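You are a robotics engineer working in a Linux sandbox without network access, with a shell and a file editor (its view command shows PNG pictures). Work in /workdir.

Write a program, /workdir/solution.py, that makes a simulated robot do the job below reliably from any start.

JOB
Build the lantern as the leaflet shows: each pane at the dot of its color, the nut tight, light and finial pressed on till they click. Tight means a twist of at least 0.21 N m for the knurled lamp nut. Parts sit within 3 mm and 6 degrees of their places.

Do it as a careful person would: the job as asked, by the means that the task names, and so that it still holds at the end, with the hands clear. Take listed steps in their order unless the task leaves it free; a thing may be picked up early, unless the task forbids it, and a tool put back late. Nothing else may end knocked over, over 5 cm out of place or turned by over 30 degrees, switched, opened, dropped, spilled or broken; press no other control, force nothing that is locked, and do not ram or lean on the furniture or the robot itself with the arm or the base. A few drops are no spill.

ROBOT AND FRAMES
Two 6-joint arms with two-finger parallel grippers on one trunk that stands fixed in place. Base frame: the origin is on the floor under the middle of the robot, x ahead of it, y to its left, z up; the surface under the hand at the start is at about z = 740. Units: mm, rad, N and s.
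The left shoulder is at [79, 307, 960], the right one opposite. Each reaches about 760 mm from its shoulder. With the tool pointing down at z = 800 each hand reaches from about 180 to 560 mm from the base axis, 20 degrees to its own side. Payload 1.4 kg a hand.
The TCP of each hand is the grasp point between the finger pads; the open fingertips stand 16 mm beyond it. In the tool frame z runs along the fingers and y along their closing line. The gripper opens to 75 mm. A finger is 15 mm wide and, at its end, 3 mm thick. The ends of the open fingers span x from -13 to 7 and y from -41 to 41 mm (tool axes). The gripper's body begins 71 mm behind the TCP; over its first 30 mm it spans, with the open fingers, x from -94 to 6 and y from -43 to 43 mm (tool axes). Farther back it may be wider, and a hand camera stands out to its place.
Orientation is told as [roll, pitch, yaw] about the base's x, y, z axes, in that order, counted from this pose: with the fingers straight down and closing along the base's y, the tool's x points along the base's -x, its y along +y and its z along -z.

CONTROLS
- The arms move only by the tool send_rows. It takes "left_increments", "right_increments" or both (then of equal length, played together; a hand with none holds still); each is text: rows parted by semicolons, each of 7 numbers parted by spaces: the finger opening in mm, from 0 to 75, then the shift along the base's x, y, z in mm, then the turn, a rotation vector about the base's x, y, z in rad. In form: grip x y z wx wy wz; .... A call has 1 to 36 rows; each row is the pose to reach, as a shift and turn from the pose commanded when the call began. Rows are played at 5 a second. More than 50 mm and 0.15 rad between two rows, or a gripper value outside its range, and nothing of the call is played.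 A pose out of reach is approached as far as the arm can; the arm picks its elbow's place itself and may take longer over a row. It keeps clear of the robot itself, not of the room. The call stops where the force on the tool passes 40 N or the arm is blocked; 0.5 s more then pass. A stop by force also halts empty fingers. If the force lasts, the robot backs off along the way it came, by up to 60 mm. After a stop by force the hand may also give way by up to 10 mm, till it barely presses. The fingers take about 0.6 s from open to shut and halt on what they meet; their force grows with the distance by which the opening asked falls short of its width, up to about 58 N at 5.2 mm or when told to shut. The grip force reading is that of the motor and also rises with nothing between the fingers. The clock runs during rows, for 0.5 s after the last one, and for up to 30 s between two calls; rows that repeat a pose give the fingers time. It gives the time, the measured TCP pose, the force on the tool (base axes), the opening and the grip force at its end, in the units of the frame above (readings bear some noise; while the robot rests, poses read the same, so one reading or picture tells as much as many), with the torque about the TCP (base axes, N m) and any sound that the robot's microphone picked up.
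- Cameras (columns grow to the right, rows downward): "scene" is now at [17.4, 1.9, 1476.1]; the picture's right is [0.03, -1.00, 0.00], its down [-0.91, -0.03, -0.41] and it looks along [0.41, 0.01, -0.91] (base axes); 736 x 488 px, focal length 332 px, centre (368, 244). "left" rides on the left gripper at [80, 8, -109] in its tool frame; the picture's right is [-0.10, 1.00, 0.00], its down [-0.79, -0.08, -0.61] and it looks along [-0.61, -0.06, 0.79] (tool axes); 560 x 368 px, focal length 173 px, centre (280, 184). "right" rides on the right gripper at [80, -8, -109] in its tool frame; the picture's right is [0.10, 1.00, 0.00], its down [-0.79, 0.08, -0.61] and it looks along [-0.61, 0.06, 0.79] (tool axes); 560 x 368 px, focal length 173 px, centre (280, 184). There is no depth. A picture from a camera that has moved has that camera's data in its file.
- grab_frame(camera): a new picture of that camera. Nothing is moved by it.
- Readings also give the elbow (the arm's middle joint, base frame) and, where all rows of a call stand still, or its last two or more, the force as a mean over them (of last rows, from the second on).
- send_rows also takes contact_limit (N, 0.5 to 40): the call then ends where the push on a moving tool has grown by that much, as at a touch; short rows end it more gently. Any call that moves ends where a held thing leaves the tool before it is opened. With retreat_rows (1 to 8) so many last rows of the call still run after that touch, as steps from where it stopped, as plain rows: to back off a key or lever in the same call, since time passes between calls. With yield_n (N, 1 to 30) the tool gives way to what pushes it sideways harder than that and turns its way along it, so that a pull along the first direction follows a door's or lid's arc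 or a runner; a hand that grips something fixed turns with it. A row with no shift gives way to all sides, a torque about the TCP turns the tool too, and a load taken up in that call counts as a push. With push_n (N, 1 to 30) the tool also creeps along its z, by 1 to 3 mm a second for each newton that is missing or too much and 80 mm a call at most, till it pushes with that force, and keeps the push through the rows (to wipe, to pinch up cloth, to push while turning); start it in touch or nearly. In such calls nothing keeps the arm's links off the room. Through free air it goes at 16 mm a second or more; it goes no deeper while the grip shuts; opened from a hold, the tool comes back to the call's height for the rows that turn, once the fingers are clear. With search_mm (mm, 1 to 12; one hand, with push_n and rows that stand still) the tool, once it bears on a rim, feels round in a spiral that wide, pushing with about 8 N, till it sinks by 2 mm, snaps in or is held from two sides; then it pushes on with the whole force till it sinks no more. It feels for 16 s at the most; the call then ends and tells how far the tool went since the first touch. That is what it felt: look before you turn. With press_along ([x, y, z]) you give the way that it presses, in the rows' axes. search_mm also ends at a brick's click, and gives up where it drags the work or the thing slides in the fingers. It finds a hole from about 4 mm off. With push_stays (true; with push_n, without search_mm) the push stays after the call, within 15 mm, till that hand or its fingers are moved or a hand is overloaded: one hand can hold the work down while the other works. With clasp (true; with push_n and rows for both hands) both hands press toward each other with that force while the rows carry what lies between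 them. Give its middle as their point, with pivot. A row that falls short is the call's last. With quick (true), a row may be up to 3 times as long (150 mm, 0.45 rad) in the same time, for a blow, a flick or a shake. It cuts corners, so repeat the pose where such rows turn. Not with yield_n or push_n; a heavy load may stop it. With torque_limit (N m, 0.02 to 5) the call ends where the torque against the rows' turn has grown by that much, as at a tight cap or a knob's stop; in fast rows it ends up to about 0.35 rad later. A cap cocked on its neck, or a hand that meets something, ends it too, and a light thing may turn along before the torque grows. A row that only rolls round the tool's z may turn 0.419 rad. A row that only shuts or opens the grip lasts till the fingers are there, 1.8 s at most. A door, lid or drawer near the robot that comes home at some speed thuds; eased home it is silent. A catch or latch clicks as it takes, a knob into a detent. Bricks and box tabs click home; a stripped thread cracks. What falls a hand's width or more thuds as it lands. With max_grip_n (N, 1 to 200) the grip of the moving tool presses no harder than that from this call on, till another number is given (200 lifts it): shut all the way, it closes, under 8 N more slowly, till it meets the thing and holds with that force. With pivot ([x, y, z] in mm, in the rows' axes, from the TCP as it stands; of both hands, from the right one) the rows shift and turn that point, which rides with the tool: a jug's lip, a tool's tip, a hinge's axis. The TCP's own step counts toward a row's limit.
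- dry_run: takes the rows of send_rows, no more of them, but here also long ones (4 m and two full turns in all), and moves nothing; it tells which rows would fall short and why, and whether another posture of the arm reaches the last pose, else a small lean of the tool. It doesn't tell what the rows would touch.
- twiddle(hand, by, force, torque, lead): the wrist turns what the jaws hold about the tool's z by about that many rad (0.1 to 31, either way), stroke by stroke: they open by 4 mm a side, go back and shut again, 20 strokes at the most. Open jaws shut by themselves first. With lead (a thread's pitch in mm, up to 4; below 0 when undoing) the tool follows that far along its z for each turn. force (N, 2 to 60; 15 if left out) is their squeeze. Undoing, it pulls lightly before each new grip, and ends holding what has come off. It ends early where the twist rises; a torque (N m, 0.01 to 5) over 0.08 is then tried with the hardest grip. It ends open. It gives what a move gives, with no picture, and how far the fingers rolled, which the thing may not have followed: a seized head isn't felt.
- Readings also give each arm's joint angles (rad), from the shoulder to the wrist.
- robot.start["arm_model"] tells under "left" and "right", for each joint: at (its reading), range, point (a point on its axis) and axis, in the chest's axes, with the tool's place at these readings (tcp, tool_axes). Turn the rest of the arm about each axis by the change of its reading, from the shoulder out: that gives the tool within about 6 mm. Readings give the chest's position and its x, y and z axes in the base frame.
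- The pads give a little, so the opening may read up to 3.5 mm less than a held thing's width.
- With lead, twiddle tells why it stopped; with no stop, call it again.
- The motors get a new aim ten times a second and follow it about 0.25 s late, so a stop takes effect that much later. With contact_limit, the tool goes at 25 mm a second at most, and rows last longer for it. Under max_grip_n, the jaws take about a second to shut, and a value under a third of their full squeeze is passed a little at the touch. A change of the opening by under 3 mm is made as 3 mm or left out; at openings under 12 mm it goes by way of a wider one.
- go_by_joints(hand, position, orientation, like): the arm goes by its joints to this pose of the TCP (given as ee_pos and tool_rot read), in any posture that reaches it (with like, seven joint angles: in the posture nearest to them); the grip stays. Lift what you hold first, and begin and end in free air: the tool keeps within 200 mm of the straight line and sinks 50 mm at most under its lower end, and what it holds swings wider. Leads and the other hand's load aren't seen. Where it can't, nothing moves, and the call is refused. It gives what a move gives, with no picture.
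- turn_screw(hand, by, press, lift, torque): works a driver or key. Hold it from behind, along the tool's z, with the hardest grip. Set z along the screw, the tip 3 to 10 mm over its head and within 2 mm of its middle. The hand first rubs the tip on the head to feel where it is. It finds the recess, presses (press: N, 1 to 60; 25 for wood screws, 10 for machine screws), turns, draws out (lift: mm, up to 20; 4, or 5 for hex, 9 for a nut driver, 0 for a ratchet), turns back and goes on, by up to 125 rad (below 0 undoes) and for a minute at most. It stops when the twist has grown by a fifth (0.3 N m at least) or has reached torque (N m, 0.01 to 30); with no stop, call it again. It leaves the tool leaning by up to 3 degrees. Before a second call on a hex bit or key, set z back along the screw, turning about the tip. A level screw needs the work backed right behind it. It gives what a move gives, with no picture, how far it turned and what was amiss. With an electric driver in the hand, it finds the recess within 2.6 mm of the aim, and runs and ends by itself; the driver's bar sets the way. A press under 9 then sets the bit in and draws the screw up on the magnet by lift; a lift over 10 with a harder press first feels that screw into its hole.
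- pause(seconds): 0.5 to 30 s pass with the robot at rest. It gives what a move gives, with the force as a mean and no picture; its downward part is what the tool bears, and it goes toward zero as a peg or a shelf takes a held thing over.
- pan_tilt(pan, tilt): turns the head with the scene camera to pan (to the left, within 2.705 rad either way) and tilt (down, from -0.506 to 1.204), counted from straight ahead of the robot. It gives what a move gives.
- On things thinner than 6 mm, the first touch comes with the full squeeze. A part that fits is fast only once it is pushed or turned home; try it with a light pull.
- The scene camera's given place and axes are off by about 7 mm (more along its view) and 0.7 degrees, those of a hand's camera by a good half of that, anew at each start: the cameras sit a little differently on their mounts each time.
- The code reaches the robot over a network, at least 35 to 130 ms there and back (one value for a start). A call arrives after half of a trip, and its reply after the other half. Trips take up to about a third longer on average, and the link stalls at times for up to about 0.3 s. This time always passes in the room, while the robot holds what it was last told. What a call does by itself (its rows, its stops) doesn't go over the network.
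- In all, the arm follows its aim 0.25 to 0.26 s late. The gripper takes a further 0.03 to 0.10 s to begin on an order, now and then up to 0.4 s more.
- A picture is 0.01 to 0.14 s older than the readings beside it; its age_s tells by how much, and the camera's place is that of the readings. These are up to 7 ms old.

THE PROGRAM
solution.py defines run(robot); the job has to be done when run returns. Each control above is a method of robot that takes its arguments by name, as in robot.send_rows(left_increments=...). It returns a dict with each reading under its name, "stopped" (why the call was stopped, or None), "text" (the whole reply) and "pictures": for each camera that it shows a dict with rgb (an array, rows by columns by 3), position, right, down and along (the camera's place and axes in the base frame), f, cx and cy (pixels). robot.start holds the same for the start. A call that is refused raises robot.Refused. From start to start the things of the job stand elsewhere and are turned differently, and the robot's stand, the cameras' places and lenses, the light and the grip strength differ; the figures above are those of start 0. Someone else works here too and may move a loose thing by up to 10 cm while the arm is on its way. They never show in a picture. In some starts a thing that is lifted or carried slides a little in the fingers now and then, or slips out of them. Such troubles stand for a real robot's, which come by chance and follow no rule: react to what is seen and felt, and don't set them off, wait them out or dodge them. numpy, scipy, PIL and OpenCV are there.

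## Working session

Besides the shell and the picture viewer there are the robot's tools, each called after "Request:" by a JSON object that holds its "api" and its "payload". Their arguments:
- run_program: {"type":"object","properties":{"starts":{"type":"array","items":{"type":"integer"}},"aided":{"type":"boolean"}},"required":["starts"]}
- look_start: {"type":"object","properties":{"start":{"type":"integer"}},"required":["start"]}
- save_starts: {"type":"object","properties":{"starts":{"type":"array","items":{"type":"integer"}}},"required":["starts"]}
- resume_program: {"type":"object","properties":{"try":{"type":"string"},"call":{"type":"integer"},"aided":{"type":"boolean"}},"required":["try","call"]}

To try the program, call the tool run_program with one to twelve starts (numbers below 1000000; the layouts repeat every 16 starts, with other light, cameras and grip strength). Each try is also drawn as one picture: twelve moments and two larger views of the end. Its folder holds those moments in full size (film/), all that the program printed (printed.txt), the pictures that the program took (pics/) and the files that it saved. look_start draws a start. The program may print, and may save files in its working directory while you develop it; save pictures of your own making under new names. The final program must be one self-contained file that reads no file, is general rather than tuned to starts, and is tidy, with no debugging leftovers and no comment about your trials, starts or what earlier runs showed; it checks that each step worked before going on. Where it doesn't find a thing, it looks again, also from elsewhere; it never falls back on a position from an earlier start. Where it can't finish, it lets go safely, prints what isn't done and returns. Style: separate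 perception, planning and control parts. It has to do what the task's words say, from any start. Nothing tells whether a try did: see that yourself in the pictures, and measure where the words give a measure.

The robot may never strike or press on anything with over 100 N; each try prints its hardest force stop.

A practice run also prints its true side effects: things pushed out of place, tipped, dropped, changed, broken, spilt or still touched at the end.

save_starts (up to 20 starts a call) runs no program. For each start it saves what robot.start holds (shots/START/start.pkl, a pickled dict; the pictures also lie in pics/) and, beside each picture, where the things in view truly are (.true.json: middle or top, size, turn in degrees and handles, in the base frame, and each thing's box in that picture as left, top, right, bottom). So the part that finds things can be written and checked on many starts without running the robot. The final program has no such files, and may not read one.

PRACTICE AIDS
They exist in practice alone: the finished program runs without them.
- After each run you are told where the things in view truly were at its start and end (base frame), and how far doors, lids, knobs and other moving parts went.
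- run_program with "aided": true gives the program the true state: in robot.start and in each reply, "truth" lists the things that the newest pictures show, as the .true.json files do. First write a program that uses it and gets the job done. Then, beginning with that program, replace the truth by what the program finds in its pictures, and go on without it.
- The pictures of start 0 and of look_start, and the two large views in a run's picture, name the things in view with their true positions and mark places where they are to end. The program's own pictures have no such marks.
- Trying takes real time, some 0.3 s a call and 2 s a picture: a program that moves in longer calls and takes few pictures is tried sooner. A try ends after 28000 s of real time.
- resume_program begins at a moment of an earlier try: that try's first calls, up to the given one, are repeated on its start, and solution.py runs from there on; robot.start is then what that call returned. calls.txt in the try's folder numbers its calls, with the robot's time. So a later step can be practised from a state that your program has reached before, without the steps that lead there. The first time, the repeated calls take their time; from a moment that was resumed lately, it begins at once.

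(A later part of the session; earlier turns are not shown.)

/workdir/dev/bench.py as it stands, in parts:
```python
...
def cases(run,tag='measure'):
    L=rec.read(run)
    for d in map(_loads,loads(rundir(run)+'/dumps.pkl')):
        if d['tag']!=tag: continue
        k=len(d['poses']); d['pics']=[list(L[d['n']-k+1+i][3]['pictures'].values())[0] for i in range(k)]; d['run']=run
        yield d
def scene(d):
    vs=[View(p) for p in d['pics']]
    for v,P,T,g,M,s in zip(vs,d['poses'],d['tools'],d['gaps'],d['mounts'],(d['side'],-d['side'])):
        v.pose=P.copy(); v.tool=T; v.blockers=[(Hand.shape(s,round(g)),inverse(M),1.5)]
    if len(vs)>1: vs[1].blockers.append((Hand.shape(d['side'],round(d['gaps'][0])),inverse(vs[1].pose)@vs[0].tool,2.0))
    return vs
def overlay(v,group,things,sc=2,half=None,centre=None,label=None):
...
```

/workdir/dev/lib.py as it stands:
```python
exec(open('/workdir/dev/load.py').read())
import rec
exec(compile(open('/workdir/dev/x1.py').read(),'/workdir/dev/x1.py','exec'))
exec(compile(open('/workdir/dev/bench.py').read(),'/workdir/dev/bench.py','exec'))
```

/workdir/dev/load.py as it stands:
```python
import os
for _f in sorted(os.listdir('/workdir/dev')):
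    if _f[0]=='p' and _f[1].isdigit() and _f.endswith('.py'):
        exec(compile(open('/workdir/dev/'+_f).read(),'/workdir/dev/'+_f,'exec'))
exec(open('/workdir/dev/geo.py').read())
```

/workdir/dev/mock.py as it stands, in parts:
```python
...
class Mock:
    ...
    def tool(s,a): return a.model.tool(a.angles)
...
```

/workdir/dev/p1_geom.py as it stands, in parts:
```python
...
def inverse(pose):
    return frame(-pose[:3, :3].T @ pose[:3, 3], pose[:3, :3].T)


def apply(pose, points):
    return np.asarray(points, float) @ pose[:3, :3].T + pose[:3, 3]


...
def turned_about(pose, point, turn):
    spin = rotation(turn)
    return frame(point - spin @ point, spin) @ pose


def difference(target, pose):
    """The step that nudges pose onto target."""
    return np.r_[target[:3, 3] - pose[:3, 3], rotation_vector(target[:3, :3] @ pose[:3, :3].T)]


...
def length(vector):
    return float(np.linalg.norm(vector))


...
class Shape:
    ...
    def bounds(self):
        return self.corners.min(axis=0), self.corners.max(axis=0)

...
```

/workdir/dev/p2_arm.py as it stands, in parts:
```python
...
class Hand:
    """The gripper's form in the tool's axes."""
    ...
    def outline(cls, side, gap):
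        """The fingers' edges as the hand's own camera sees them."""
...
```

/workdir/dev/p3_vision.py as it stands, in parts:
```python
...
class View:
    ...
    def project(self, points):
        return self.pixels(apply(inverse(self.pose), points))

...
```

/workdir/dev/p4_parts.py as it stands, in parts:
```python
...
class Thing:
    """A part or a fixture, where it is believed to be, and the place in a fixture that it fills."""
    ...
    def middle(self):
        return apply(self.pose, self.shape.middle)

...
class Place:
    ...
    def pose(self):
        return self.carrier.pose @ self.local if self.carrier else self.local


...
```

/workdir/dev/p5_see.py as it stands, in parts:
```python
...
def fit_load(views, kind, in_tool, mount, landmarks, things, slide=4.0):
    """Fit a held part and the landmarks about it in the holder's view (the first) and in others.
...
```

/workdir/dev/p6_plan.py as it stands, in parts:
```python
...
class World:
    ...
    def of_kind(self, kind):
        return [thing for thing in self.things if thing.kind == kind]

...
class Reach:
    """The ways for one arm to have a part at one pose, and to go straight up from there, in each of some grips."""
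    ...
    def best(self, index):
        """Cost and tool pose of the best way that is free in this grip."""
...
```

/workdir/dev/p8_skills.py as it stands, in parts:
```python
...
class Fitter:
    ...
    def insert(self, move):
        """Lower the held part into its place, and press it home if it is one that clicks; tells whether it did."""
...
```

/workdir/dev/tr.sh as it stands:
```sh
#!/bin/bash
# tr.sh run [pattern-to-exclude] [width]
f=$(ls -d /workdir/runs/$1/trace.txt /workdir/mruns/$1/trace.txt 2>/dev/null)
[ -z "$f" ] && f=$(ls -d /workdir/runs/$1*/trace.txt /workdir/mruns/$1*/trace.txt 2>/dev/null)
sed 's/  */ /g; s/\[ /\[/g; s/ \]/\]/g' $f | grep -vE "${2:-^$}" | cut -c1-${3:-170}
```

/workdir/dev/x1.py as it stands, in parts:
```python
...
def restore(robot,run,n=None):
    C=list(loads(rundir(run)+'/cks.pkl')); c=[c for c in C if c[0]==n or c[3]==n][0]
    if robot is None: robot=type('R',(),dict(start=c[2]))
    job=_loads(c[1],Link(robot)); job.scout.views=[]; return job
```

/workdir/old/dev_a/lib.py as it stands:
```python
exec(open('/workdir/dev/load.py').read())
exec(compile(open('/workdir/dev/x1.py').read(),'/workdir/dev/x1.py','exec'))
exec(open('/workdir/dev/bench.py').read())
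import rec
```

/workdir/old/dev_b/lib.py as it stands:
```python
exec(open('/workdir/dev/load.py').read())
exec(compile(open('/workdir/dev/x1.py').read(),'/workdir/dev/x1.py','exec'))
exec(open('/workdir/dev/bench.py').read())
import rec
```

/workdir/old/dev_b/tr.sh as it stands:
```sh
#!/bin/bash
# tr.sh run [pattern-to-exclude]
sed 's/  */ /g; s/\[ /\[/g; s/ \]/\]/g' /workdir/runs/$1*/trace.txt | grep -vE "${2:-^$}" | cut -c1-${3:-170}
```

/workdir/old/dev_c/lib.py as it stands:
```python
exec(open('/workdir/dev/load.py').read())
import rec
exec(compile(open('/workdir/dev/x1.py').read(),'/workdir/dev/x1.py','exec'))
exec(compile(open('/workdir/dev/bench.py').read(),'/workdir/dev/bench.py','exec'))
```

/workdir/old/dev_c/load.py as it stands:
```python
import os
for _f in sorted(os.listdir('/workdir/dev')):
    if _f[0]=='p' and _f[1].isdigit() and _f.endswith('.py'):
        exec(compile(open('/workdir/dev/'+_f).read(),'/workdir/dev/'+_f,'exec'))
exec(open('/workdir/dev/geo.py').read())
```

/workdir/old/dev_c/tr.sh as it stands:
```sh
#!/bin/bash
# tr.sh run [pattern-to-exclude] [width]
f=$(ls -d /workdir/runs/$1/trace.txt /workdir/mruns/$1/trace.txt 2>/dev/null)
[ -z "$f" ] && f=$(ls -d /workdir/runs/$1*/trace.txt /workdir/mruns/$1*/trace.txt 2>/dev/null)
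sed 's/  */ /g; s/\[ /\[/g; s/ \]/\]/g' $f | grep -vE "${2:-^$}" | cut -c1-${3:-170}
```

View /workdir/tmp/m.png

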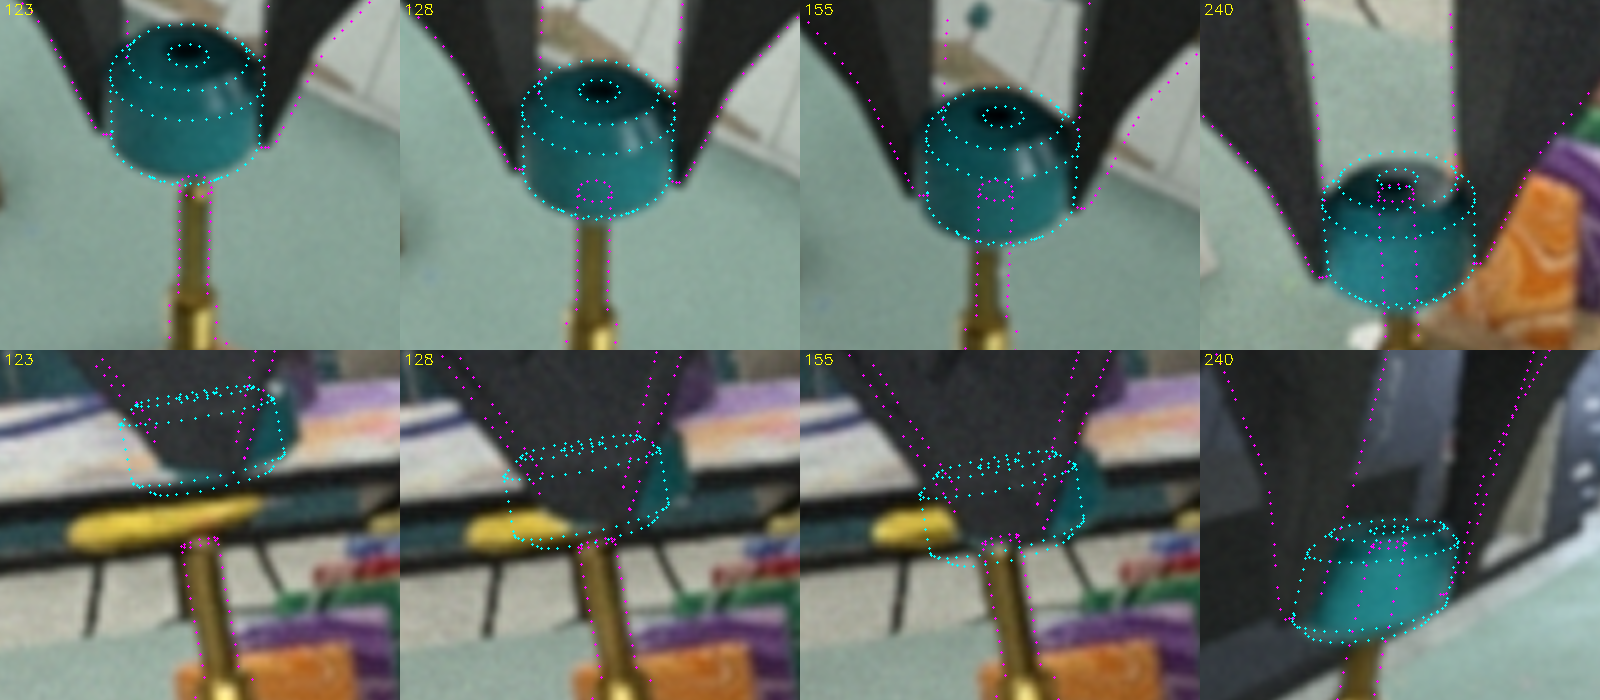

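```bash
cd /workdir; cat > tmp/q.py <<'E'
import sys; sys.path.insert(0,'dev')
from lib import *
import glob
def wide(d):
    vs=scene(d); things=d['things']
    lm=[t for t in things if any(np.allclose(t.pose,l.pose) and t.kind==l.kind for l in d['landmarks'])]
    out=[]
    for a in (-24,-16,-8,0,8,16,24):
        vs=scene(d)
        it=turned_about(d['in_tool'],Hand.PINCH,(0,a*DEG,0))
        s=fit_load(vs,d['kind'],it,d['mounts'][0],lm,things,4.0)
        out.append(s)
    return out
for run in sys.argv[1:]:
    for d in cases(run):
        if d['slide']<5: continue
        out=wide(d); k=int(np.argmax([s.part for s in out]))
        s=out[k]; df=np.r_[apply(s.in_tool@inverse(d['in_tool']),Hand.PINCH)-Hand.PINCH, difference(s.in_tool,d['in_tool'])[4]/DEG]
        print(run,d['n'],d['kind'],np.round([s.part for s in out],2),df.round(1),flush=True)
E
(python tmp/q.py 028_start0 028_start1 028_start2 028_start4 028_start5 028_start8 030_start0 030_start2 030_start4 030_start8 > tmp/a.txt 2>&1 &) ; python tmp/q.py 028_start9 028_start10 028_start11 028_start12 028_start13 028_start14 030_start9 030_start10 030_start11 030_start12 > tmp/b.txt 2>&1; sleep 20; cat tmp/a.txt tmp/b.txt
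```

```text
028_start0 53 light [0.21 0.3  0.44 0.52 0.45 0.33 0.2 ] [ 0.3  0.2  1.  -0.5]
028_start0 92 tube [0.24 0.37 0.49 0.52 0.48 0.35 0.2 ] [ 2.   0.1 -0.8  0.5]
028_start0 121 bead [0.26 0.38 0.36 0.47 0.41 0.4  0.3 ] [ 0.   0.3 -0.3  0.4]
028_start0 202 bead [0.21 0.33 0.43 0.59 0.39 0.36 0.35] [ 0.3  0.  -1.3 -0. ]
028_start1 57 light [0.13 0.22 0.29 0.63 0.31 0.33 0.28] [ 0.5  0.  -2.8  1. ]
028_start1 90 tube [0.13 0.3  0.42 0.55 0.56 0.3  0.23] [-0.  -0.  -1.1  1. ]
028_start1 114 bead [0.36 0.37 0.36 0.53 0.4  0.28 0.36] [-0.1  0.1 -0.8  0.3]
028_start1 205 bead [0.36 0.38 0.4  0.54 0.41 0.3  0.32] [-0.6  0.1 -0.5  0.1]
028_start1 297 bead [0.35 0.33 0.4  0.56 0.47 0.32 0.34] [ 0.2  0.  -1.1  0.2]
028_start2 53 light [0.24 0.3  0.42 0.53 0.33 0.28 0.23] [-0.   0.3 -0.8 -0.2]
028_start2 89 tube [0.23 0.36 0.36 0.56 0.56 0.35 0.23] [ 0.7  0.  -2.9 -0. ]
028_start2 113 bead [0.32 0.4  0.52 0.63 0.42 0.36 0.34] [ 0.7  0.4 -2.9  0. ]
028_start2 246 bead [0.27 0.37 0.44 0.6  0.42 0.39 0.32] [ 1.1  0.4 -1.8  0.1]
028_start2 354 bead [0.34 0.4  0.48 0.59 0.39 0.37 0.27] [ 1.2  0.4 -2.   0. ]
028_start4 53 light [0.19 0.17 0.24 0.4  0.27 0.24 0.16] [-0.1 -0.1 -2.4 -0.4]
028_start4 152 light [0.16 0.28 0.32 0.56 0.29 0.25 0.16] [-0.5 -0.3 -3.   0.5]
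028_start4 194 tube [0.21 0.35 0.3  0.54 0.49 0.39 0.24] [1.2 0.  0.3 1.1]
028_start4 223 bead [0.3  0.29 0.42 0.57 0.51 0.42 0.33] [ 1.1 -0.1 -1.5  0.4]
028_start4 328 bead [0.28 0.33 0.34 0.53 0.5  0.35 0.37] [-0.4 -0.1 -0.1  0.9]
028_start5 53 light [0.23 0.22 0.43 0.6  0.3  0.31 0.22] [ 0.6 -0.4  0.4 -0.9]
028_start5 86 tube [0.21 0.22 0.5  0.68 0.67 0.47 0.26] [ 3.8 -0.4 -1.9  0.1]
028_start9 53 light [0.16 0.23 0.25 0.44 0.37 0.3  0.22] [-1.6  0.1 -0.1  0. ]
028_start9 100 tube [0.2  0.28 0.42 0.43 0.39 0.32 0.22] [ 0.4  0.3 -2.4 -0.6]
028_start9 123 bead [0.27 0.36 0.38 0.51 0.46 0.36 0.34] [-0.7  0.5  0.1  0.3]
028_start9 230 bead [0.24 0.33 0.28 0.41 0.37 0.34 0.28] [-0.6 -0.3 -0.8 -0.3]
028_start9 329 finial [0.36 0.38 0.55 0.59 0.38 0.32 0.34] [ 1.2  0.5 -2.3 -0.7]
Traceback (most recent call last):
  File "/workdir/tmp/q.py", line 15, in <module>
    for d in cases(run):
             ~~~~~^^^^^
  File "/workdir/dev/bench.py", line 4, in cases
    for d in map(_loads,loads(rundir(run)+'/dumps.pkl')):
             ~~~^^^^^^^^^^^^^^^^^^^^^^^^^^^^^^^^^^^^^^^^
  File "/workdir/dev/x1.py", line 37, in loads
    f=open(path,'rb')
FileNotFoundError: [Errno 2] No such file or directory: '/workdir/runs/028_start10/dumps.pkl'
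```

```bash
cd /workdir; cat > tmp/q.py <<'E'
import sys; sys.path.insert(0,'dev')
from lib import *
rows=[]
for run,n in (('028_start9',123),('028_start9',230),('028_start0',121),('028_start1',114),('028_start2',113),('030_start0',None),('028_start9',329),('028_start4',223)):
  for d in cases(run):
    if d['n']==n or (n is None and d['kind']=='bead'):
        vs=scene(d); base=d['landmarks'][0]
        things=[t for t in d['things']]
        lm=[t for t in things if any(np.allclose(t.pose,l.pose) and t.kind==l.kind for l in d['landmarks'])]
        seen=fit_load(vs,d['kind'],d['in_tool'],d['mounts'][0],lm,things,4)
        held=Thing(d['kind'],seen.tool@seen.in_tool)
        hand=Thing('hand',seen.tool,Hand.outline(d['side'],d['gaps'][0]))
        v=vs[1]; v.blockers=[]
        rows.append(overlay(v,[held,base,hand],[],4,(50,50),apply(base.pose,UP*190),f"{run} {d['n']}"))
        print(run,n,(vs[1].pose[:3,3]-held.pose[:3,3]).round(), apply(inverse(seen.tool),v.pose[:3,3]).round())
        break
cv2.imwrite('tmp/m.png',np.vstack([np.hstack(rows[:4]),np.hstack(rows[4:8])]))
E
python tmp/q.py
```

```text
028_start9 123 [-114.  206.   42.] [-12. 236. -14.]
028_start9 230 [ 116. -207.   43.] [-221.  -65.   74.]
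028_start0 121 [150. 251.  56.] [-281.   74.   61.]
028_start1 114 [-176.  152.   41.] [ 61. 220. -42.]
028_start2 113 [119. 204.  43.] [-220.   60.   73.]
030_start0 None [-41. 230.  38.] [-218.   43.   81.]
028_start9 329 [-26. 189.  30.] [-44. 178.  70.]
028_start4 223 [ -34. -234.   42.] [ -91. -220.    9.]
```

View /workdir/tmp/m.png

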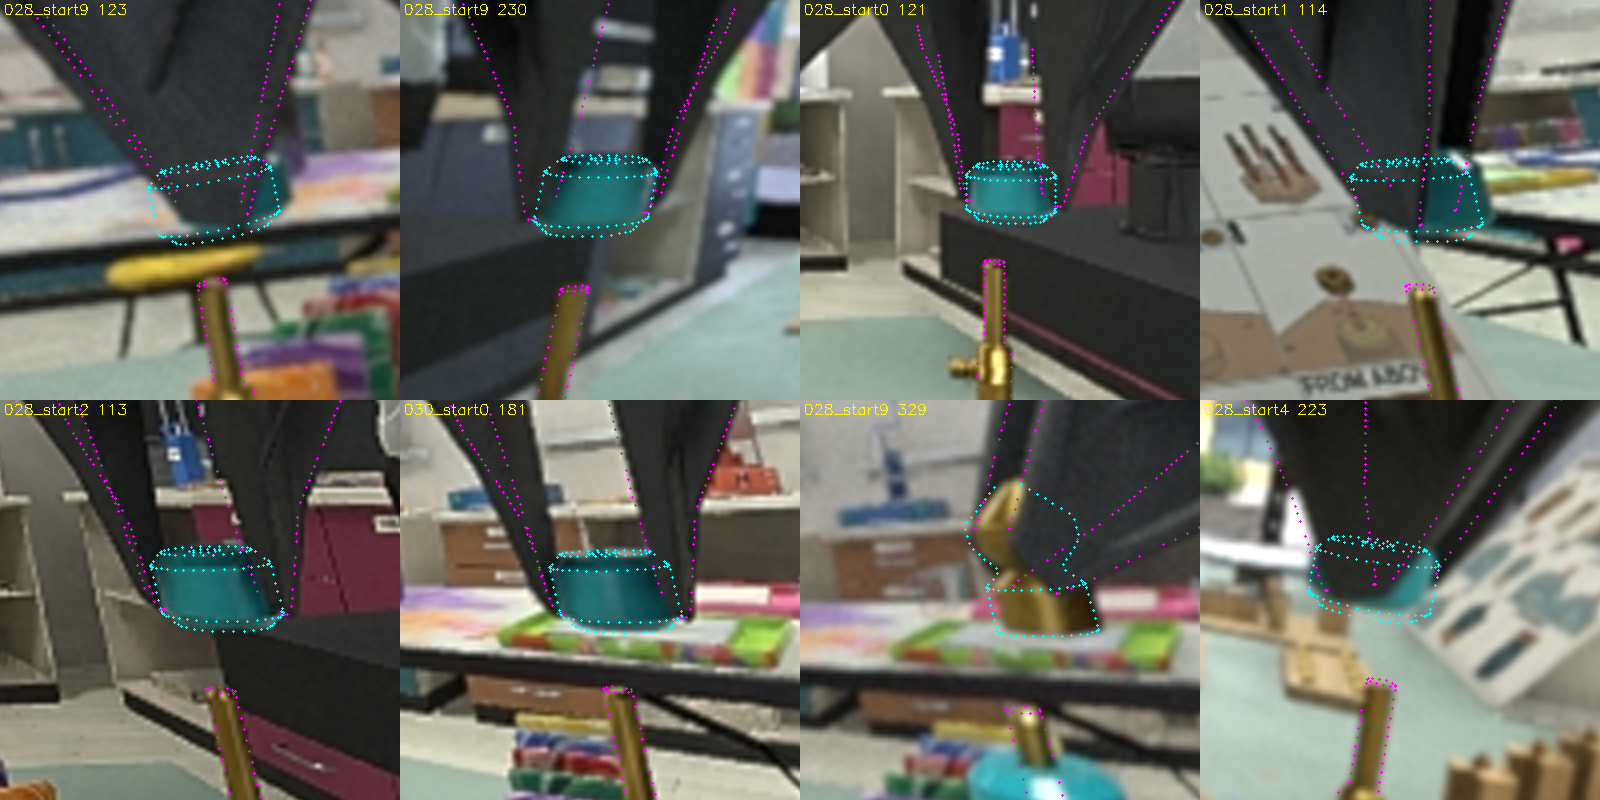

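```bash
cd /workdir; cat > tmp/q.py <<'E'
import sys; sys.path.insert(0,'dev')
from lib import *
rows=[]
for run,n in (('028_start9',123),('028_start9',128),('028_start9',230),('028_start2',113),('028_start1',114)):
  for d in cases(run):
    if d['n']==n:
        vs=scene(d); base=d['landmarks'][0]
        things=[t for t in d['things']]
        lm=[t for t in things if any(np.allclose(t.pose,l.pose) and t.kind==l.kind for l in d['landmarks'])]
        seen=fit_load(vs,d['kind'],d['in_tool'],d['mounts'][0],lm,things,4)
        ims=[]
        for v in vs:
            c=np.clip(v.project(apply(seen.tool@seen.in_tool,UP*9)),22,v.size-22).astype(int)
            im=cv2.resize(v.rgb[c[1]-22:c[1]+22,c[0]-22:c[0]+22,::-1].astype(np.float32),None,fx=7,fy=7,interpolation=cv2.INTER_CUBIC)[::-1,::-1]
            im=(255*(im.clip(0,255)/255)**0.55).astype(np.uint8)
            cv2.putText(im,f'{run} {n}',(3,14),0,0.5,(0,255,255),1); ims.append(im)
        rows.append(np.vstack(ims))
        break
cv2.imwrite('tmp/m.png',np.hstack(rows))
E
python tmp/q.py
```

```text
(no output)
```

View /workdir/tmp/m.png

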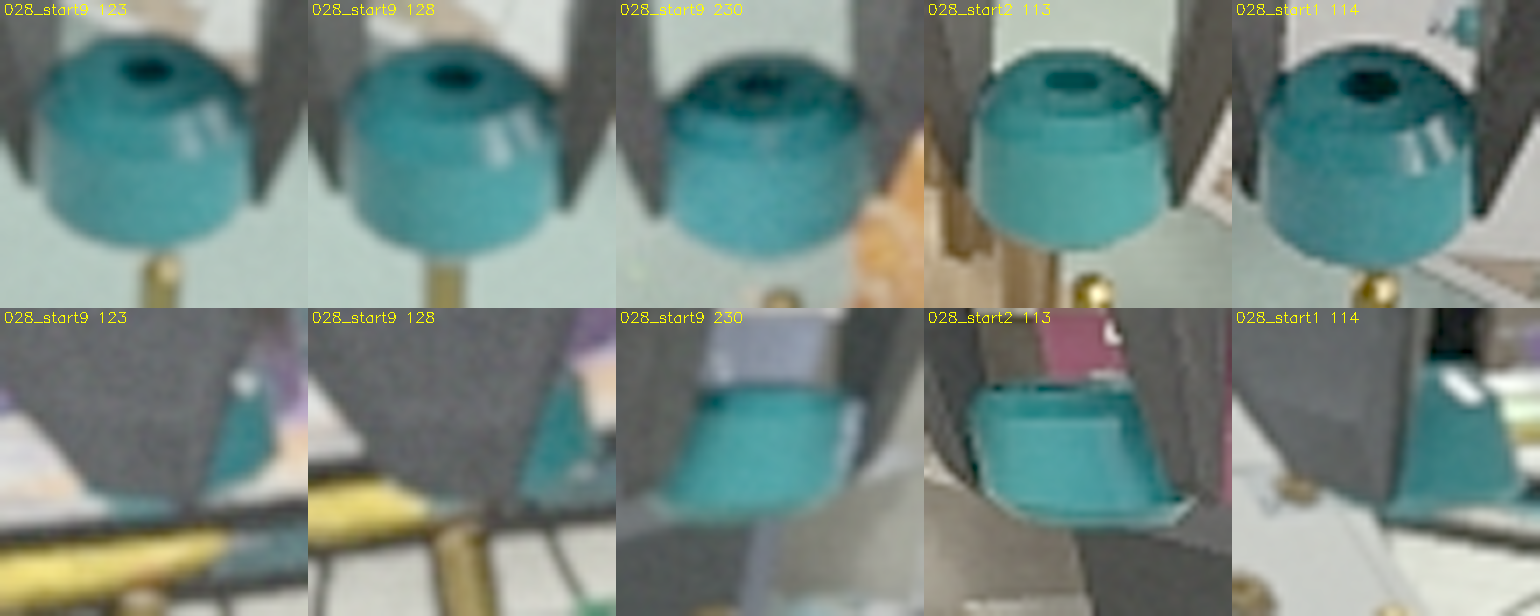

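```bash
cd /workdir; rm -rf old/dev_d; cp -r dev old/dev_d; cat dev/ed.py; cat dev/mock.py dev/mrun.py dev/smoke.py
```

```text
def sub(f,a,b,n=1):
    f='/workdir/dev/'+f if '/' not in f else f
    s=open(f).read(); assert s.count(a)>=1,('NOT FOUND',f,a[:80]); assert n!=1 or s.count(a)==1,('MANY',f,a[:80]); open(f,'w').write(s.replace(a,b))
def between(f,a,b,new):
    f='/workdir/dev/'+f; s=open(f).read(); i=s.index(a); j=s.index(b,i) if b else len(s); open(f,'w').write(s[:i]+new+s[j:])
"""dev: kinematic mock of the robot with a flat-shaded renderer"""
COL={'base':(165,115,80),'roof':(170,120,85),'post rack':(140,110,65),'pane rack':(140,110,65),'light':(196,195,184),'tube':(166,168,160),'post':(150,115,55),
     'cap':(150,120,45),'nut':(140,112,48),'bead':(20,140,150),'finial':(150,120,45),'leaflet':(200,199,188),'stand':(70,70,72),'hand':(38,38,40)}
PANE=[(50,80,200),(50,150,70),(225,130,40),(140,60,190),(200,40,45),(215,190,40)]
def _hull(c): return np.unique(ConvexHull(c).equations.round(5),axis=0),c
def _disc(c,r,z,n=16,phase=0): return _hull(np.vstack([at_height(regular_polygon(r,n,phase,c),z+d) for d in(-.08,.08)]))
@functools.lru_cache(None)
def _solids(shape,kind):
    out=[(_hull(h),None) for h in shape.hulls]; dark=(60,61,58) if kind in('light','tube') else (30,22,15)
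    if kind=='base':
        for k in range(6):
            a=(30+60*k)*DEG; out+=[(_disc(heading(a)*POST_RING,8.25,0,3,a+math.pi),dark),(_disc(heading(60*k*DEG)*DOT_RING,6.4,0),PANE[k])]
    if kind=='roof':
        out+=[(_disc(c,3.8,z),dark) for c in regular_polygon(POST_RING,6) for z in(0,7.5)]+[(_disc((0,0),5.2,z),dark) for z in(0,22)]
    if kind in('light','tube','cap','nut','bead'):
        out+=[(_disc((0,0),{'tube':15.5,'bead':3.1}.get(kind,5.1),z),dark) for z in(0,shape.bounds[1][2])]
    if kind=='finial': out.append((_disc((0,0),3,0),dark))
    return out
TABLETOP=Shape().box((100,-560,700),(800,900,740)); ROD=(150,120,60)
def render(cam,f,w,h,items,rng,S=1.5):
    W,H=int(w*S),int(h*S); F=f*S; Z=np.full((H,W),1e6,np.float32); I=np.full((H,W,3),(150,150,140),np.float32)
    X=((np.arange(W)+.5-W/2)/F).astype(np.float32); Y=((np.arange(H)+.5-H/2)/F).astype(np.float32); back=inverse(cam); light=unit((0.35,0.45,0.8))
    for shape,kind,pose,col in items:
        T=back@pose
        for i,((pl,c),c2) in enumerate(_solids(shape,kind)):
            loc=apply(T,c)
            if loc[:,2].max()<5: continue
            if loc[:,2].min()>3:
                px=loc[:,:2]/loc[:,2:]*F+(W/2,H/2); lo=np.maximum(px.min(0).astype(int)-1,0); hi=np.minimum(px.max(0).astype(int)+2,(W,H))
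            elif kind in('table','leaflet','stand'): lo,hi=(0,0),(W,H)
            else: continue
            if hi[0]<=lo[0] or hi[1]<=lo[1]: continue
            n=(pl[:,:3]@T[:3,:3].T); d=pl[:,3]-n@T[:3,3]; n=n.astype(np.float32); x=X[lo[0]:hi[0]][None]; y=Y[lo[1]:hi[1]][:,None]
            if (d<=0).all(): continue
            # inverse depth
            en=np.full((y.size,x.size),1e6,np.float32); lv=np.zeros_like(en); idx=np.zeros(en.shape,np.int8)
            for k in range(len(d)):
                q=(n[k,0]*x+n[k,2])+n[k,1]*y; q*=np.float32(-1/(d[k] or 1e-6))
                if d[k]>0: m=q<en; np.minimum(en,q,out=en); idx[m]=k
                else: np.maximum(lv,q,out=lv)
            z=Z[lo[1]:hi[1],lo[0]:hi[0]]; m=(en>lv)&(en*z>1)
            nw=pl[:,:3]@pose[:3,:3].T; sh=(0.62+0.38*(nw@light)/0.8*np.where(nw@light>0,1,0.5))
            cc=ROD if kind=='base' and 0<i<3 else c2 or col
            z[m]=1/en[m]; I[lo[1]:hi[1],lo[0]:hi[0]][m]=(sh[:,None]*cc)[idx[m]]
    I=cv2.GaussianBlur(cv2.resize(I,(w,h),interpolation=cv2.INTER_AREA),(0,0),0.5)
    return (I+rng.normal(0,1.5,I.shape)).clip(0,255).astype(np.uint8)
class Mock:
    class Refused(Exception): pass
    def __init__(s,lay,seed=0,events=None,out=None):
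        s.rng=rng=np.random.default_rng(lay+100*seed); st=pickle.load(open(f'/workdir/shots/{lay}/start.pkl','rb')); L=pickle.load(open('/workdir/tmp/layouts.pkl','rb'))[lay]
        s.st=st; s.arms={}; s.clock=0; s.events=events or (lambda m,what,a:None); s.pics=0; s.calls=0; s.cpu=0; s.out=out; s.problems=[]; s.last=time.process_time()
        for n,side in SIDES.items():
            a=type('A',(),{})(); a.name=n; a.side=side; a.model=Calibration(side,st['chest position']); a.model.values=rng.normal(size=24)*Calibration.SPREAD*np.r_[[.8]*18,[.3]*6]
            a.cmd=frame(st[n+'_ee_pos'],Rotation.from_euler('xyz',st[n+'_tool_rot']).as_matrix()@TOOL_DOWN); a.read=a.cmd.copy(); a.angles=a.model.linkage.joints(a.read)[0]
            a.gap=75.; a.load=None; a.in_tool=None; a.force=0; a.torque=0; a.carried=None; a.turn=None; s.arms[n]=a
        s.W=W=World(list(s.arms.values()))
        for kind,P in L.items():
            g=as_delivered(kind); move_all(g,P); W.things+=g; W.places+=[t.place for t in g[1:]]
        for t,d in zip(W.of_kind('pane'),rng.permutation(6)): t.dot=int(d)
        s.base=W.of_kind('base')[0]; s.steps=leaflet_steps(s.base); W.places+=[p for ps in s.steps for p in ps]; s.nut=0.; s.home={id(t):t.pose.copy() for t in W.things}
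        s.head=View(st['pictures']['scene']).told; s.pan,s.tilt=st['head pan, tilt']; s.head0=(s.head,s.pan,s.tilt); s.head_err=np.r_[rng.normal(size=3)*(3,3,6),rng.normal(size=3)*0.007]
        s.heard=False; s.start=s.reply(); s.start['pictures']={c:s.picture(c) for c in('scene','left','right')}
    def say(s,*a):
        s.problems.append(' '.join(map(str,a))); note('MOCK',*a)
    def tool(s,a): return a.model.tool(a.angles)
    def picture(s,c):
        items=[(TABLETOP,'table',np.eye(4),(122,141,127))]+[(t.shape,t.kind,t.pose,PANE[t.dot] if t.kind=='pane' else COL[t.kind]) for t in s.W.things]
        items+=[(Hand.shape(a.side,round(a.gap)),'hand',s.tool(a),COL['hand']) for a in s.arms.values()]
        if c=='scene': told=s.head; true=nudged(told,s.head_err); f,w,h=s.st['pictures']['scene']['f'],736,488
        else:
            a=s.arms[c]; told=a.read@Calibration.MOUNTS[a.side]; true=s.tool(a)@a.model.mount(); f,w,h=173.,560,368
        s.pics+=1; rgb=render(true,f,w,h,items,s.rng)
        if s.out: cv2.imwrite(f'{s.out}/{s.calls:04d}_{c}.png',rgb[...,::-1])
        return dict(rgb=rgb,position=told[:3,3],right=told[:3,0],down=told[:3,1],along=told[:3,2],f=f,cx=w/2,cy=h/2)
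    def enter(s):
        d=time.process_time()-s.last; s.cpu+=d; s.clock+=d+0.1; s.calls+=1; s.events(s,'call',None)
    def reply(s,stopped=None,text=''):
        r={'stopped':stopped,'text':text+('\nheard: snap' if s.heard else ''),'clock':round(s.clock,1),'chest position':s.st['chest position'],'pictures':{}}; s.heard=False
        for n,a in s.arms.items():
            r.update({n+'_ee_pos':a.read[:3,3].round(1).tolist(),n+'_tool_rot':Rotation.from_matrix(a.read[:3,:3]@TOOL_DOWN).as_euler('xyz').round(3).tolist(),
                      n+'_wrist_force':[0,0,3+a.force],n+'_ft_torque':[0,0,a.torque],n+'_finger_gap':a.gap,n+'_grip_force':0})
        s.last=time.process_time(); return r
    def grab_frame(s,camera):
        s.enter(); p=s.picture(camera); r=s.reply(); r['pictures'][camera]=p; return r
    def pan_tilt(s,pan,tilt):
        s.enter(); H,p0,t0=s.head0; H=turned_about(H,H[:3,3],UP*-p0); H=turned_about(H,H[:3,3],np.array([0,tilt-t0,0])); s.head=turned_about(H,H[:3,3],UP*pan); s.clock+=1; return s.reply()
    def place_of(s,t,P,reach=7):
        for p in s.W.places:
            if p.kind==t.kind and s.W.is_free(p):
                o=apply(P,p.tip)-apply(p.pose,p.tip)
                if length(o[:2])<reach and lean_of(P)<0.3: return p,o
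        return None,None
    def support(s,a,T,search,force):
        """shift that contact gives the tool"""
        t=a.load; P=T@a.in_tool; p,o=s.place_of(t,P,12); old=apply(t.pose,p.tip)[2]-apply(p.pose,p.tip)[2] if p else 0
        if p is None or o[2]>p.entry and old>p.entry-1:
            a.inside=None; low=apply(P,t.shape.corners)[:,2].min(); return UP*max(0,TABLE-low)
        tol=HANDLING[t.kind].tolerance+0.7
        if getattr(a,'inside',None) is not p and length(o[:2])>(4.5 if search else tol): return UP*max(0,p.entry-o[2])
        a.inside=p; snap=HANDLING[t.kind].snap; floor=0
        if snap and not getattr(t,'snapped',False):
            if (snap*.8-o[2])*2.5>12: t.snapped=True; s.heard=True
            else: floor=snap*.8
        return np.r_[-o[:2],max(0,floor-o[2])]
    def grip(s,a,g):
        T=s.tool(a)
        if a.load or a.turn is not None:
            if g>a.gap+1:
                t,a.load,a.carried,a.turn=a.load,None,None,None
                if t: s.drop(t)
                a.gap=g
            return
        if g<a.gap:
            for t in s.W.standing():
                if t.kind in HANDLING:
                    loc=apply(inverse(T)@t.pose,t.shape.corners); pad=apply(inverse(t.pose)@T,np.array([(x,y,z) for x in(-5,0,5) for y in np.arange(-a.gap/2,a.gap/2,.5) for z in(4,9,14)]))
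                    ins=t.shape.clearance(pad)<0
                    if ins.any():
                        y=apply(inverse(T)@t.pose,pad[ins])[:,1]; w=np.ptp(y)+.5
                        if w>g:
                            a.gap=w-1; c=(y.max()+y.min())/2
                            if abs(c)>3: s.say('off-centre grip',t.kind,round(c,1))
                            if t.kind=='nut' and t.place: a.turn=yaw_of(T); return
                            if getattr(t,'snapped',0): s.say('regrip of snapped',t.kind)
                            a.inside=t.place; t.place=None; a.load=t; a.in_tool=shifted(inverse(T)@t.pose,(0,-c,0)); t.pose=T@a.in_tool; a.carried=(t.shape,a.in_tool); a.since=s.calls; return
        a.gap=g
    def drop(s,t,scatter=0):
        p,o=s.place_of(t,t.pose,3)
        if p and o[2]<p.entry+1:
            n=HANDLING[t.kind].turns; e=wrap(yaw_of(t.pose)-yaw_of(p.pose),2*math.pi/n) if n<24 else 0
            if abs(e)>5*DEG: s.say('turned',t.kind,e/DEG)
            snap=HANDLING[t.kind].snap
            t.pose=upright(p.pose[:3,3]+UP*(snap*.8 if snap and not getattr(t,'snapped',0) else 0),yaw_of(t.pose)-e); t.place=p
        else:
            low=apply(t.pose,t.shape.corners)[:,2].min()
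            if low>TABLE+4: s.say('dropped',t.kind,t.pose[:3,3].round())
            if low>TABLE+4 or t.kind in('post','pane','finial') and lean_of(t.pose)<1:
                rest=upright((0,0,0),s.rng.uniform(-3,3))@LOOKS[t.kind][1][0][0]
                for k in range(500):
                    c=np.r_[t.middle[:2]+s.rng.normal(size=2)*(scatter+k),TABLE]; t2=shifted(rest,c-apply(rest,t.shape.middle)*(1,1,0))
                    if s.W.clearance(apply(t2,t.shape.corners),[t]).min()>4: break
                t.pose=t2
            else:
                if lean_of(t.pose)<0.3: t.pose=upright(t.pose[:3,3],yaw_of(t.pose))
                t.pose=shifted(t.pose,UP*(TABLE-apply(t.pose,t.shape.corners)[:,2].min()))
    def send_rows(s,left_increments=None,right_increments=None,push_n=None,press_along=None,search_mm=None,torque_limit=None,quick=False,max_grip_n=None,contact_limit=None,yield_n=None):
        s.enter(); R={n:np.array([r.split() for r in t.split(';')],float) for n,t in(('left',left_increments),('right',right_increments)) if t}
        k=3 if quick else 1; N=len(list(R.values())[0]); stopped=None; text=''
        for r in R.values():
            d=np.diff(np.vstack([np.zeros(7),r]),axis=0)
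            if len(r)!=N or N>36 or np.linalg.norm(d[:,1:4],axis=1).max()>50*k or np.linalg.norm(d[:,4:],axis=1).max()>.15*k or r[:,0].min()<0 or r[:,0].max()>75:
                s.say('refused',np.linalg.norm(d[:,1:4],axis=1).max(),np.linalg.norm(d[:,4:],axis=1).max()); raise s.Refused('rows')
        C={n:s.arms[n].cmd.copy() for n in R}; creep=0; worst={}; noise={n:np.r_[s.rng.normal(size=3)*.3,0,0,0]*(np.abs(R[n][:,1:]).max()>1e-3) for n in R}
        for i in range(N):
            s.clock+=.2
            for n,r in R.items():
                a=s.arms[n]
                if abs(r[i,0]-a.gap)>1:
                    if i==0 and np.abs(r[0,1:]).max()<1e-3: s.clock+=.6
                    s.grip(a,r[i,0])
                if push_n and a.turn is None: creep+=3.2*(1+1.5*(i==N-1))
                a.cmd=nudged(C[n],r[i,1:]+np.r_[np.array(press_along or (0,0,0))*creep,0,0,0]); read=nudged(a.cmd,noise[n]); ang,m=a.model.linkage.joints(read)
                if m<-0.03: s.say('out of reach',n,m.round(2)); text='out of reach'; continue
                T=a.model.tool(ang); a.force=0; a.torque=0
                if a.load:
                    sh=s.support(a,T,search_mm,push_n)
                    if length(sh)>0:
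                        read=shifted(read,sh); ang=a.model.linkage.joints(read)[0]; T=a.model.tool(ang); a.force=sh[2]*2.5
                        if push_n and sh[2]>0: a.cmd=read.copy(); creep-=sh[2]; a.force=push_n
                        if a.force>40: s.say('force',a.force); stopped='force'
                    a.load.pose=T@a.in_tool
                a.read,a.angles=read,ang
                if a.turn is not None:
                    nut=s.W.of_kind('nut')[0]; d=wrap(a.turn-yaw_of(T)); a.turn=yaw_of(T); s.nut+=d; full=2*math.pi*(THREAD_START-NUT_SEAT)
                    nut.pose=shifted(nut.place.pose,-UP*min(s.nut,full)/2/math.pi); a.torque=max(0,s.nut-full)/DEG*0.004; s.tq=a.torque
                    if torque_limit and a.torque>torque_limit: stopped='torque'
                s.events(s,'row',a)
            for n in R:
                a=s.arms[n]; ig=[a.load] if a.load else [t for t in s.W.standing() if a.turn is not None and t.kind=='nut']
                rm=s.W.room(a,a.angles,a.gap,ignore=ig,others=World.NOBODY)[0]
                if a.load and not s.place_of(a.load,a.load.pose,12)[0]:
                    pts=apply(a.load.pose,a.load.shape.corners); rm=min(rm,s.W.clearance(pts).min())
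                o=s.W.other(a); rm2=distances_between(arm_balls(a,a.angles,a.gap,a.carried),arm_balls(o,o.angles,o.gap,o.carried)).min()+25
                if min(rm,rm2)<worst.get(n,(0,))[0]: worst[n]=(round(min(rm,rm2),1),'arms' if rm2<rm else 'thing',i,s.tool(a)[:3,3].round())
            if stopped: break
        for n,w in worst.items():
            if w[0]<-1: s.say('collision',n,*w)
        s.clock+=.5; return s.reply(stopped,text)
    def verdict(s):
        bad=[p.kind for ps in s.steps for p in ps if not any(t.place is p and t.dot==p.dot and (getattr(t,'snapped',0) or not HANDLING[t.kind].snap) for t in s.W.things)]
        return 'missing %s tq %.2f clock %.0f cpu %.0f calls %d pics %d problems %d %s'%(bad,getattr(s,'tq',0),s.clock,s.cpu,s.calls,s.pics,len(s.problems),s.problems[:6])
import sys,os; sys.path.insert(0,'/workdir/dev')
os.environ['OMP_NUM_THREADS']=os.environ['OPENBLAS_NUM_THREADS']='1'
from lib import *
exec(compile(open('/workdir/dev/mock.py').read(),'/workdir/dev/mock.py','exec'))
import lib,contextlib
lib.note=note
EV={}
exec(open('/workdir/dev/events.py').read())
mode=sys.argv[1]; Job.PATIENCE=int(os.environ.get("PAT",Job.PATIENCE))
for lay in sys.argv[2:]:
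    lay,seed=(list(map(int,lay.split(':')))+[0])[:2]
    d=f'/workdir/mruns/{mode}{lay:02d}_{seed}'; os.makedirs(d,exist_ok=True); os.chdir(d); t0=time.time()
    for f in glob.glob('*.png')+glob.glob('*.pkl'): os.remove(f)
    m=Mock(lay,seed,EV[mode](lay,seed),d if os.environ.get('PICS') else None); r=begin(m); r.f=open(os.devnull,'wb')
    with open('printed.txt','w') as f, contextlib.redirect_stdout(f):
        try: run(r)
        except Exception: traceback.print_exc()
    print(lay,m.verdict(),'wall %.0f'%(time.time()-t0),[l.strip() for l in open('printed.txt') if not l.startswith('done')],flush=True)
import sys,os,runpy; sys.path.insert(0,'/workdir/dev')
os.environ['OMP_NUM_THREADS']=os.environ['OPENBLAS_NUM_THREADS']='1'
from lib import *
exec(compile(open('/workdir/dev/mock.py').read(),'/workdir/dev/mock.py','exec'))
d='/workdir/mruns/smoke'; os.makedirs(d,exist_ok=True); os.chdir(d)
for f in glob.glob('*.pkl'): os.remove(f)
m=Mock(int(sys.argv[1]),0); runpy.run_path('/workdir/solution.py')['run'](m); print(m.verdict())
if os.path.exists('trace.txt'): os.system('grep -A12 Traceback trace.txt | head -30')
```

```bash
cd /workdir; cat > tmp/q.py <<'E'
import sys; sys.path.insert(0,'dev')
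from lib import *
job=restore(None,'030_start0','trouble'); W=job.world
f=W.of_kind('finial')[0]; print(f.pose.round(2), f.sure)
for t in W.things:
    if length(t.middle-f.middle)<200: print(t.kind,t.middle.round())
pl=job.steps[-1][0]
for arm in W.arms:
    a=Reach(W,arm,f,f.pose,45); b=Reach(W,arm,f,pl.pose,pl.entry+25)
    for i,t in enumerate(range(-120,125,5)):
        if np.isfinite(a.bounds[i]) and np.isfinite(b.bounds[i]): print(arm.name,t,a.bounds[i].round(1),round(a.best(i)[0],1),b.bounds[i].round(1),round(b.best(i)[0],1))
E
python tmp/q.py; dev/tr.sh 030_start0 | grep -E "search|274|27[5-9]"
```

```text
[[  -0.05   -0.43   -0.9   208.33]
 [   0.02   -0.9     0.43 -336.33]
 [  -1.     -0.      0.05  748.  ]
 [   0.      0.      0.      1.  ]] True
nut [ 244. -187.  745.]
finial [ 195. -330.  749.]
left -80 15.3 inf 1.7 2.4
left -75 15.2 inf 1.2 1.9
left -70 12.0 inf 0.8 1.4
left -65 11.2 inf 0.7 1.2
left -60 11.1 inf 0.6 1.1
left -55 11.1 inf 0.6 1.0
left -50 7.4 inf 0.7 0.9
left -45 6.8 inf 0.7 0.9
left -40 6.5 inf 0.7 1.0
left -35 6.6 inf 0.8 1.1
left -30 6.6 inf 0.9 1.2
left -25 2.2 inf 1.0 1.3
left -20 1.8 inf 1.1 1.4
left -15 1.7 inf 1.2 1.5
left -10 1.7 inf 1.4 1.8
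left 10 2.9 inf 1.0 1.6
left 15 17.2 inf 0.3 0.9
left 20 17.2 inf 0.0 0.5
left 25 17.1 inf 0.0 0.5
left 30 16.9 inf 0.0 0.5
left 35 16.8 inf 0.0 0.5
left 40 16.7 inf 0.0 0.5
left 45 16.6 inf 0.0 0.5
left 50 16.6 inf 0.0 0.5
left 55 16.6 inf 0.0 0.5
left 60 16.6 inf 0.0 0.5
left 65 16.6 inf 0.0 0.5
left 70 16.7 inf 0.0 0.5
left 75 19.4 inf 0.0 0.5
left 80 19.5 inf 0.0 0.5
left 85 19.7 inf 0.0 0.5
left 90 19.9 inf 0.6 1.0
right -75 0.9 inf 1.8 2.6
right -70 6.0 inf 1.4 2.2
right -65 6.3 inf 1.2 1.9
right -60 10.7 inf 1.1 1.8
right -55 10.9 inf 1.0 1.7
right -50 11.1 inf 0.9 1.5
right -45 11.3 inf 0.9 1.4
right -40 14.8 inf 0.9 1.3
right -35 15.1 inf 0.9 1.2
right -30 15.3 inf 1.0 1.2
right -25 12.0 inf 1.0 1.3
right -20 12.2 inf 1.1 1.3
right -15 8.5 inf 1.2 1.4
right -10 3.2 inf 1.4 1.7
right 15 2.2 inf 0.5 1.2
right 20 2.5 inf 0.0 0.7
right 25 2.7 inf 0.0 0.7
right 30 7.7 inf 0.0 0.6
right 35 12.2 inf 0.0 0.6
right 40 12.2 inf 0.0 0.6
right 45 12.0 inf 0.0 0.6
right 50 11.9 inf 0.0 0.6
right 55 11.7 inf 0.0 0.6
right 60 11.5 inf 0.0 0.6
right 65 11.4 inf 0.0 0.6
right 70 11.3 inf 0.0 0.6
right 75 11.4 inf 0.0 0.6
right 80 15.2 inf 0.0 0.6
right 85 15.4 inf 0.0 0.7
right 90 15.6 inf 0.4 1.1
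[3] search base [0.73, 0.73, 0.1, 0.08] [366.58 4.6 764.]
[3] search roof [0.61, 0.61, 0.29, 0.17] [262.18 252.49 740.]
[3] search post rack [0.61, 0.61, 0.45, 0.26] [454.72 204.63 740.]
[3] search pane rack [0.52, 0.52, 0.42, 0.32] [442.48 -224.62 740.]
[3] search light [0.65, 0.19, 0.12, 0.06] [328.99 -180.08 740.]
[3] search tube [0.66, 0.12, 0.05, 0.05] [519.06 -380.81 740.]
[3] search cap [0.69, 0.13, 0.04, 0.03] [243.07 -107.17 740.]
[3] search nut [0.6, 0.1, 0.06, 0.04] [244.33 -187.07 740.]
[3] search bead [0.53] [405.17 -382.68 740.]
[3] search finial [0.35, 0.22, 0.21, 0.16] [209.47 -334.33 748.]
[75] fit [0.61 0.54 0.75 0.68] [108 51 274 135] sd [0.23 0.2 0.3]
[96] fit [0.63 0.51 0.75 0.65] [112 48 276 135] sd [0.22 0.18 0.3]
[129] fit [0.6 0.37 0.77 0.63] [101 44 279 136] sd [0.25 0.2 0.37]
[274] seat bead False 2 0.4 [0.28 -0.05 0.1 0. 0. -0.]
[274] go [('right', 1, 20)]
[276] search finial [0.59, 0.26, 0.21, 0.19] [208.33 -336.33 748.]
[276] TROUBLE no hand can bring a finial to its place
[276] checkpoint
[277] TROUBLE no hand can bring a finial to its place
[277] checkpoint
[277] Traceback (most recent call last):
[277] go [('left', 1, 13), ('right', 1, 8)]
```

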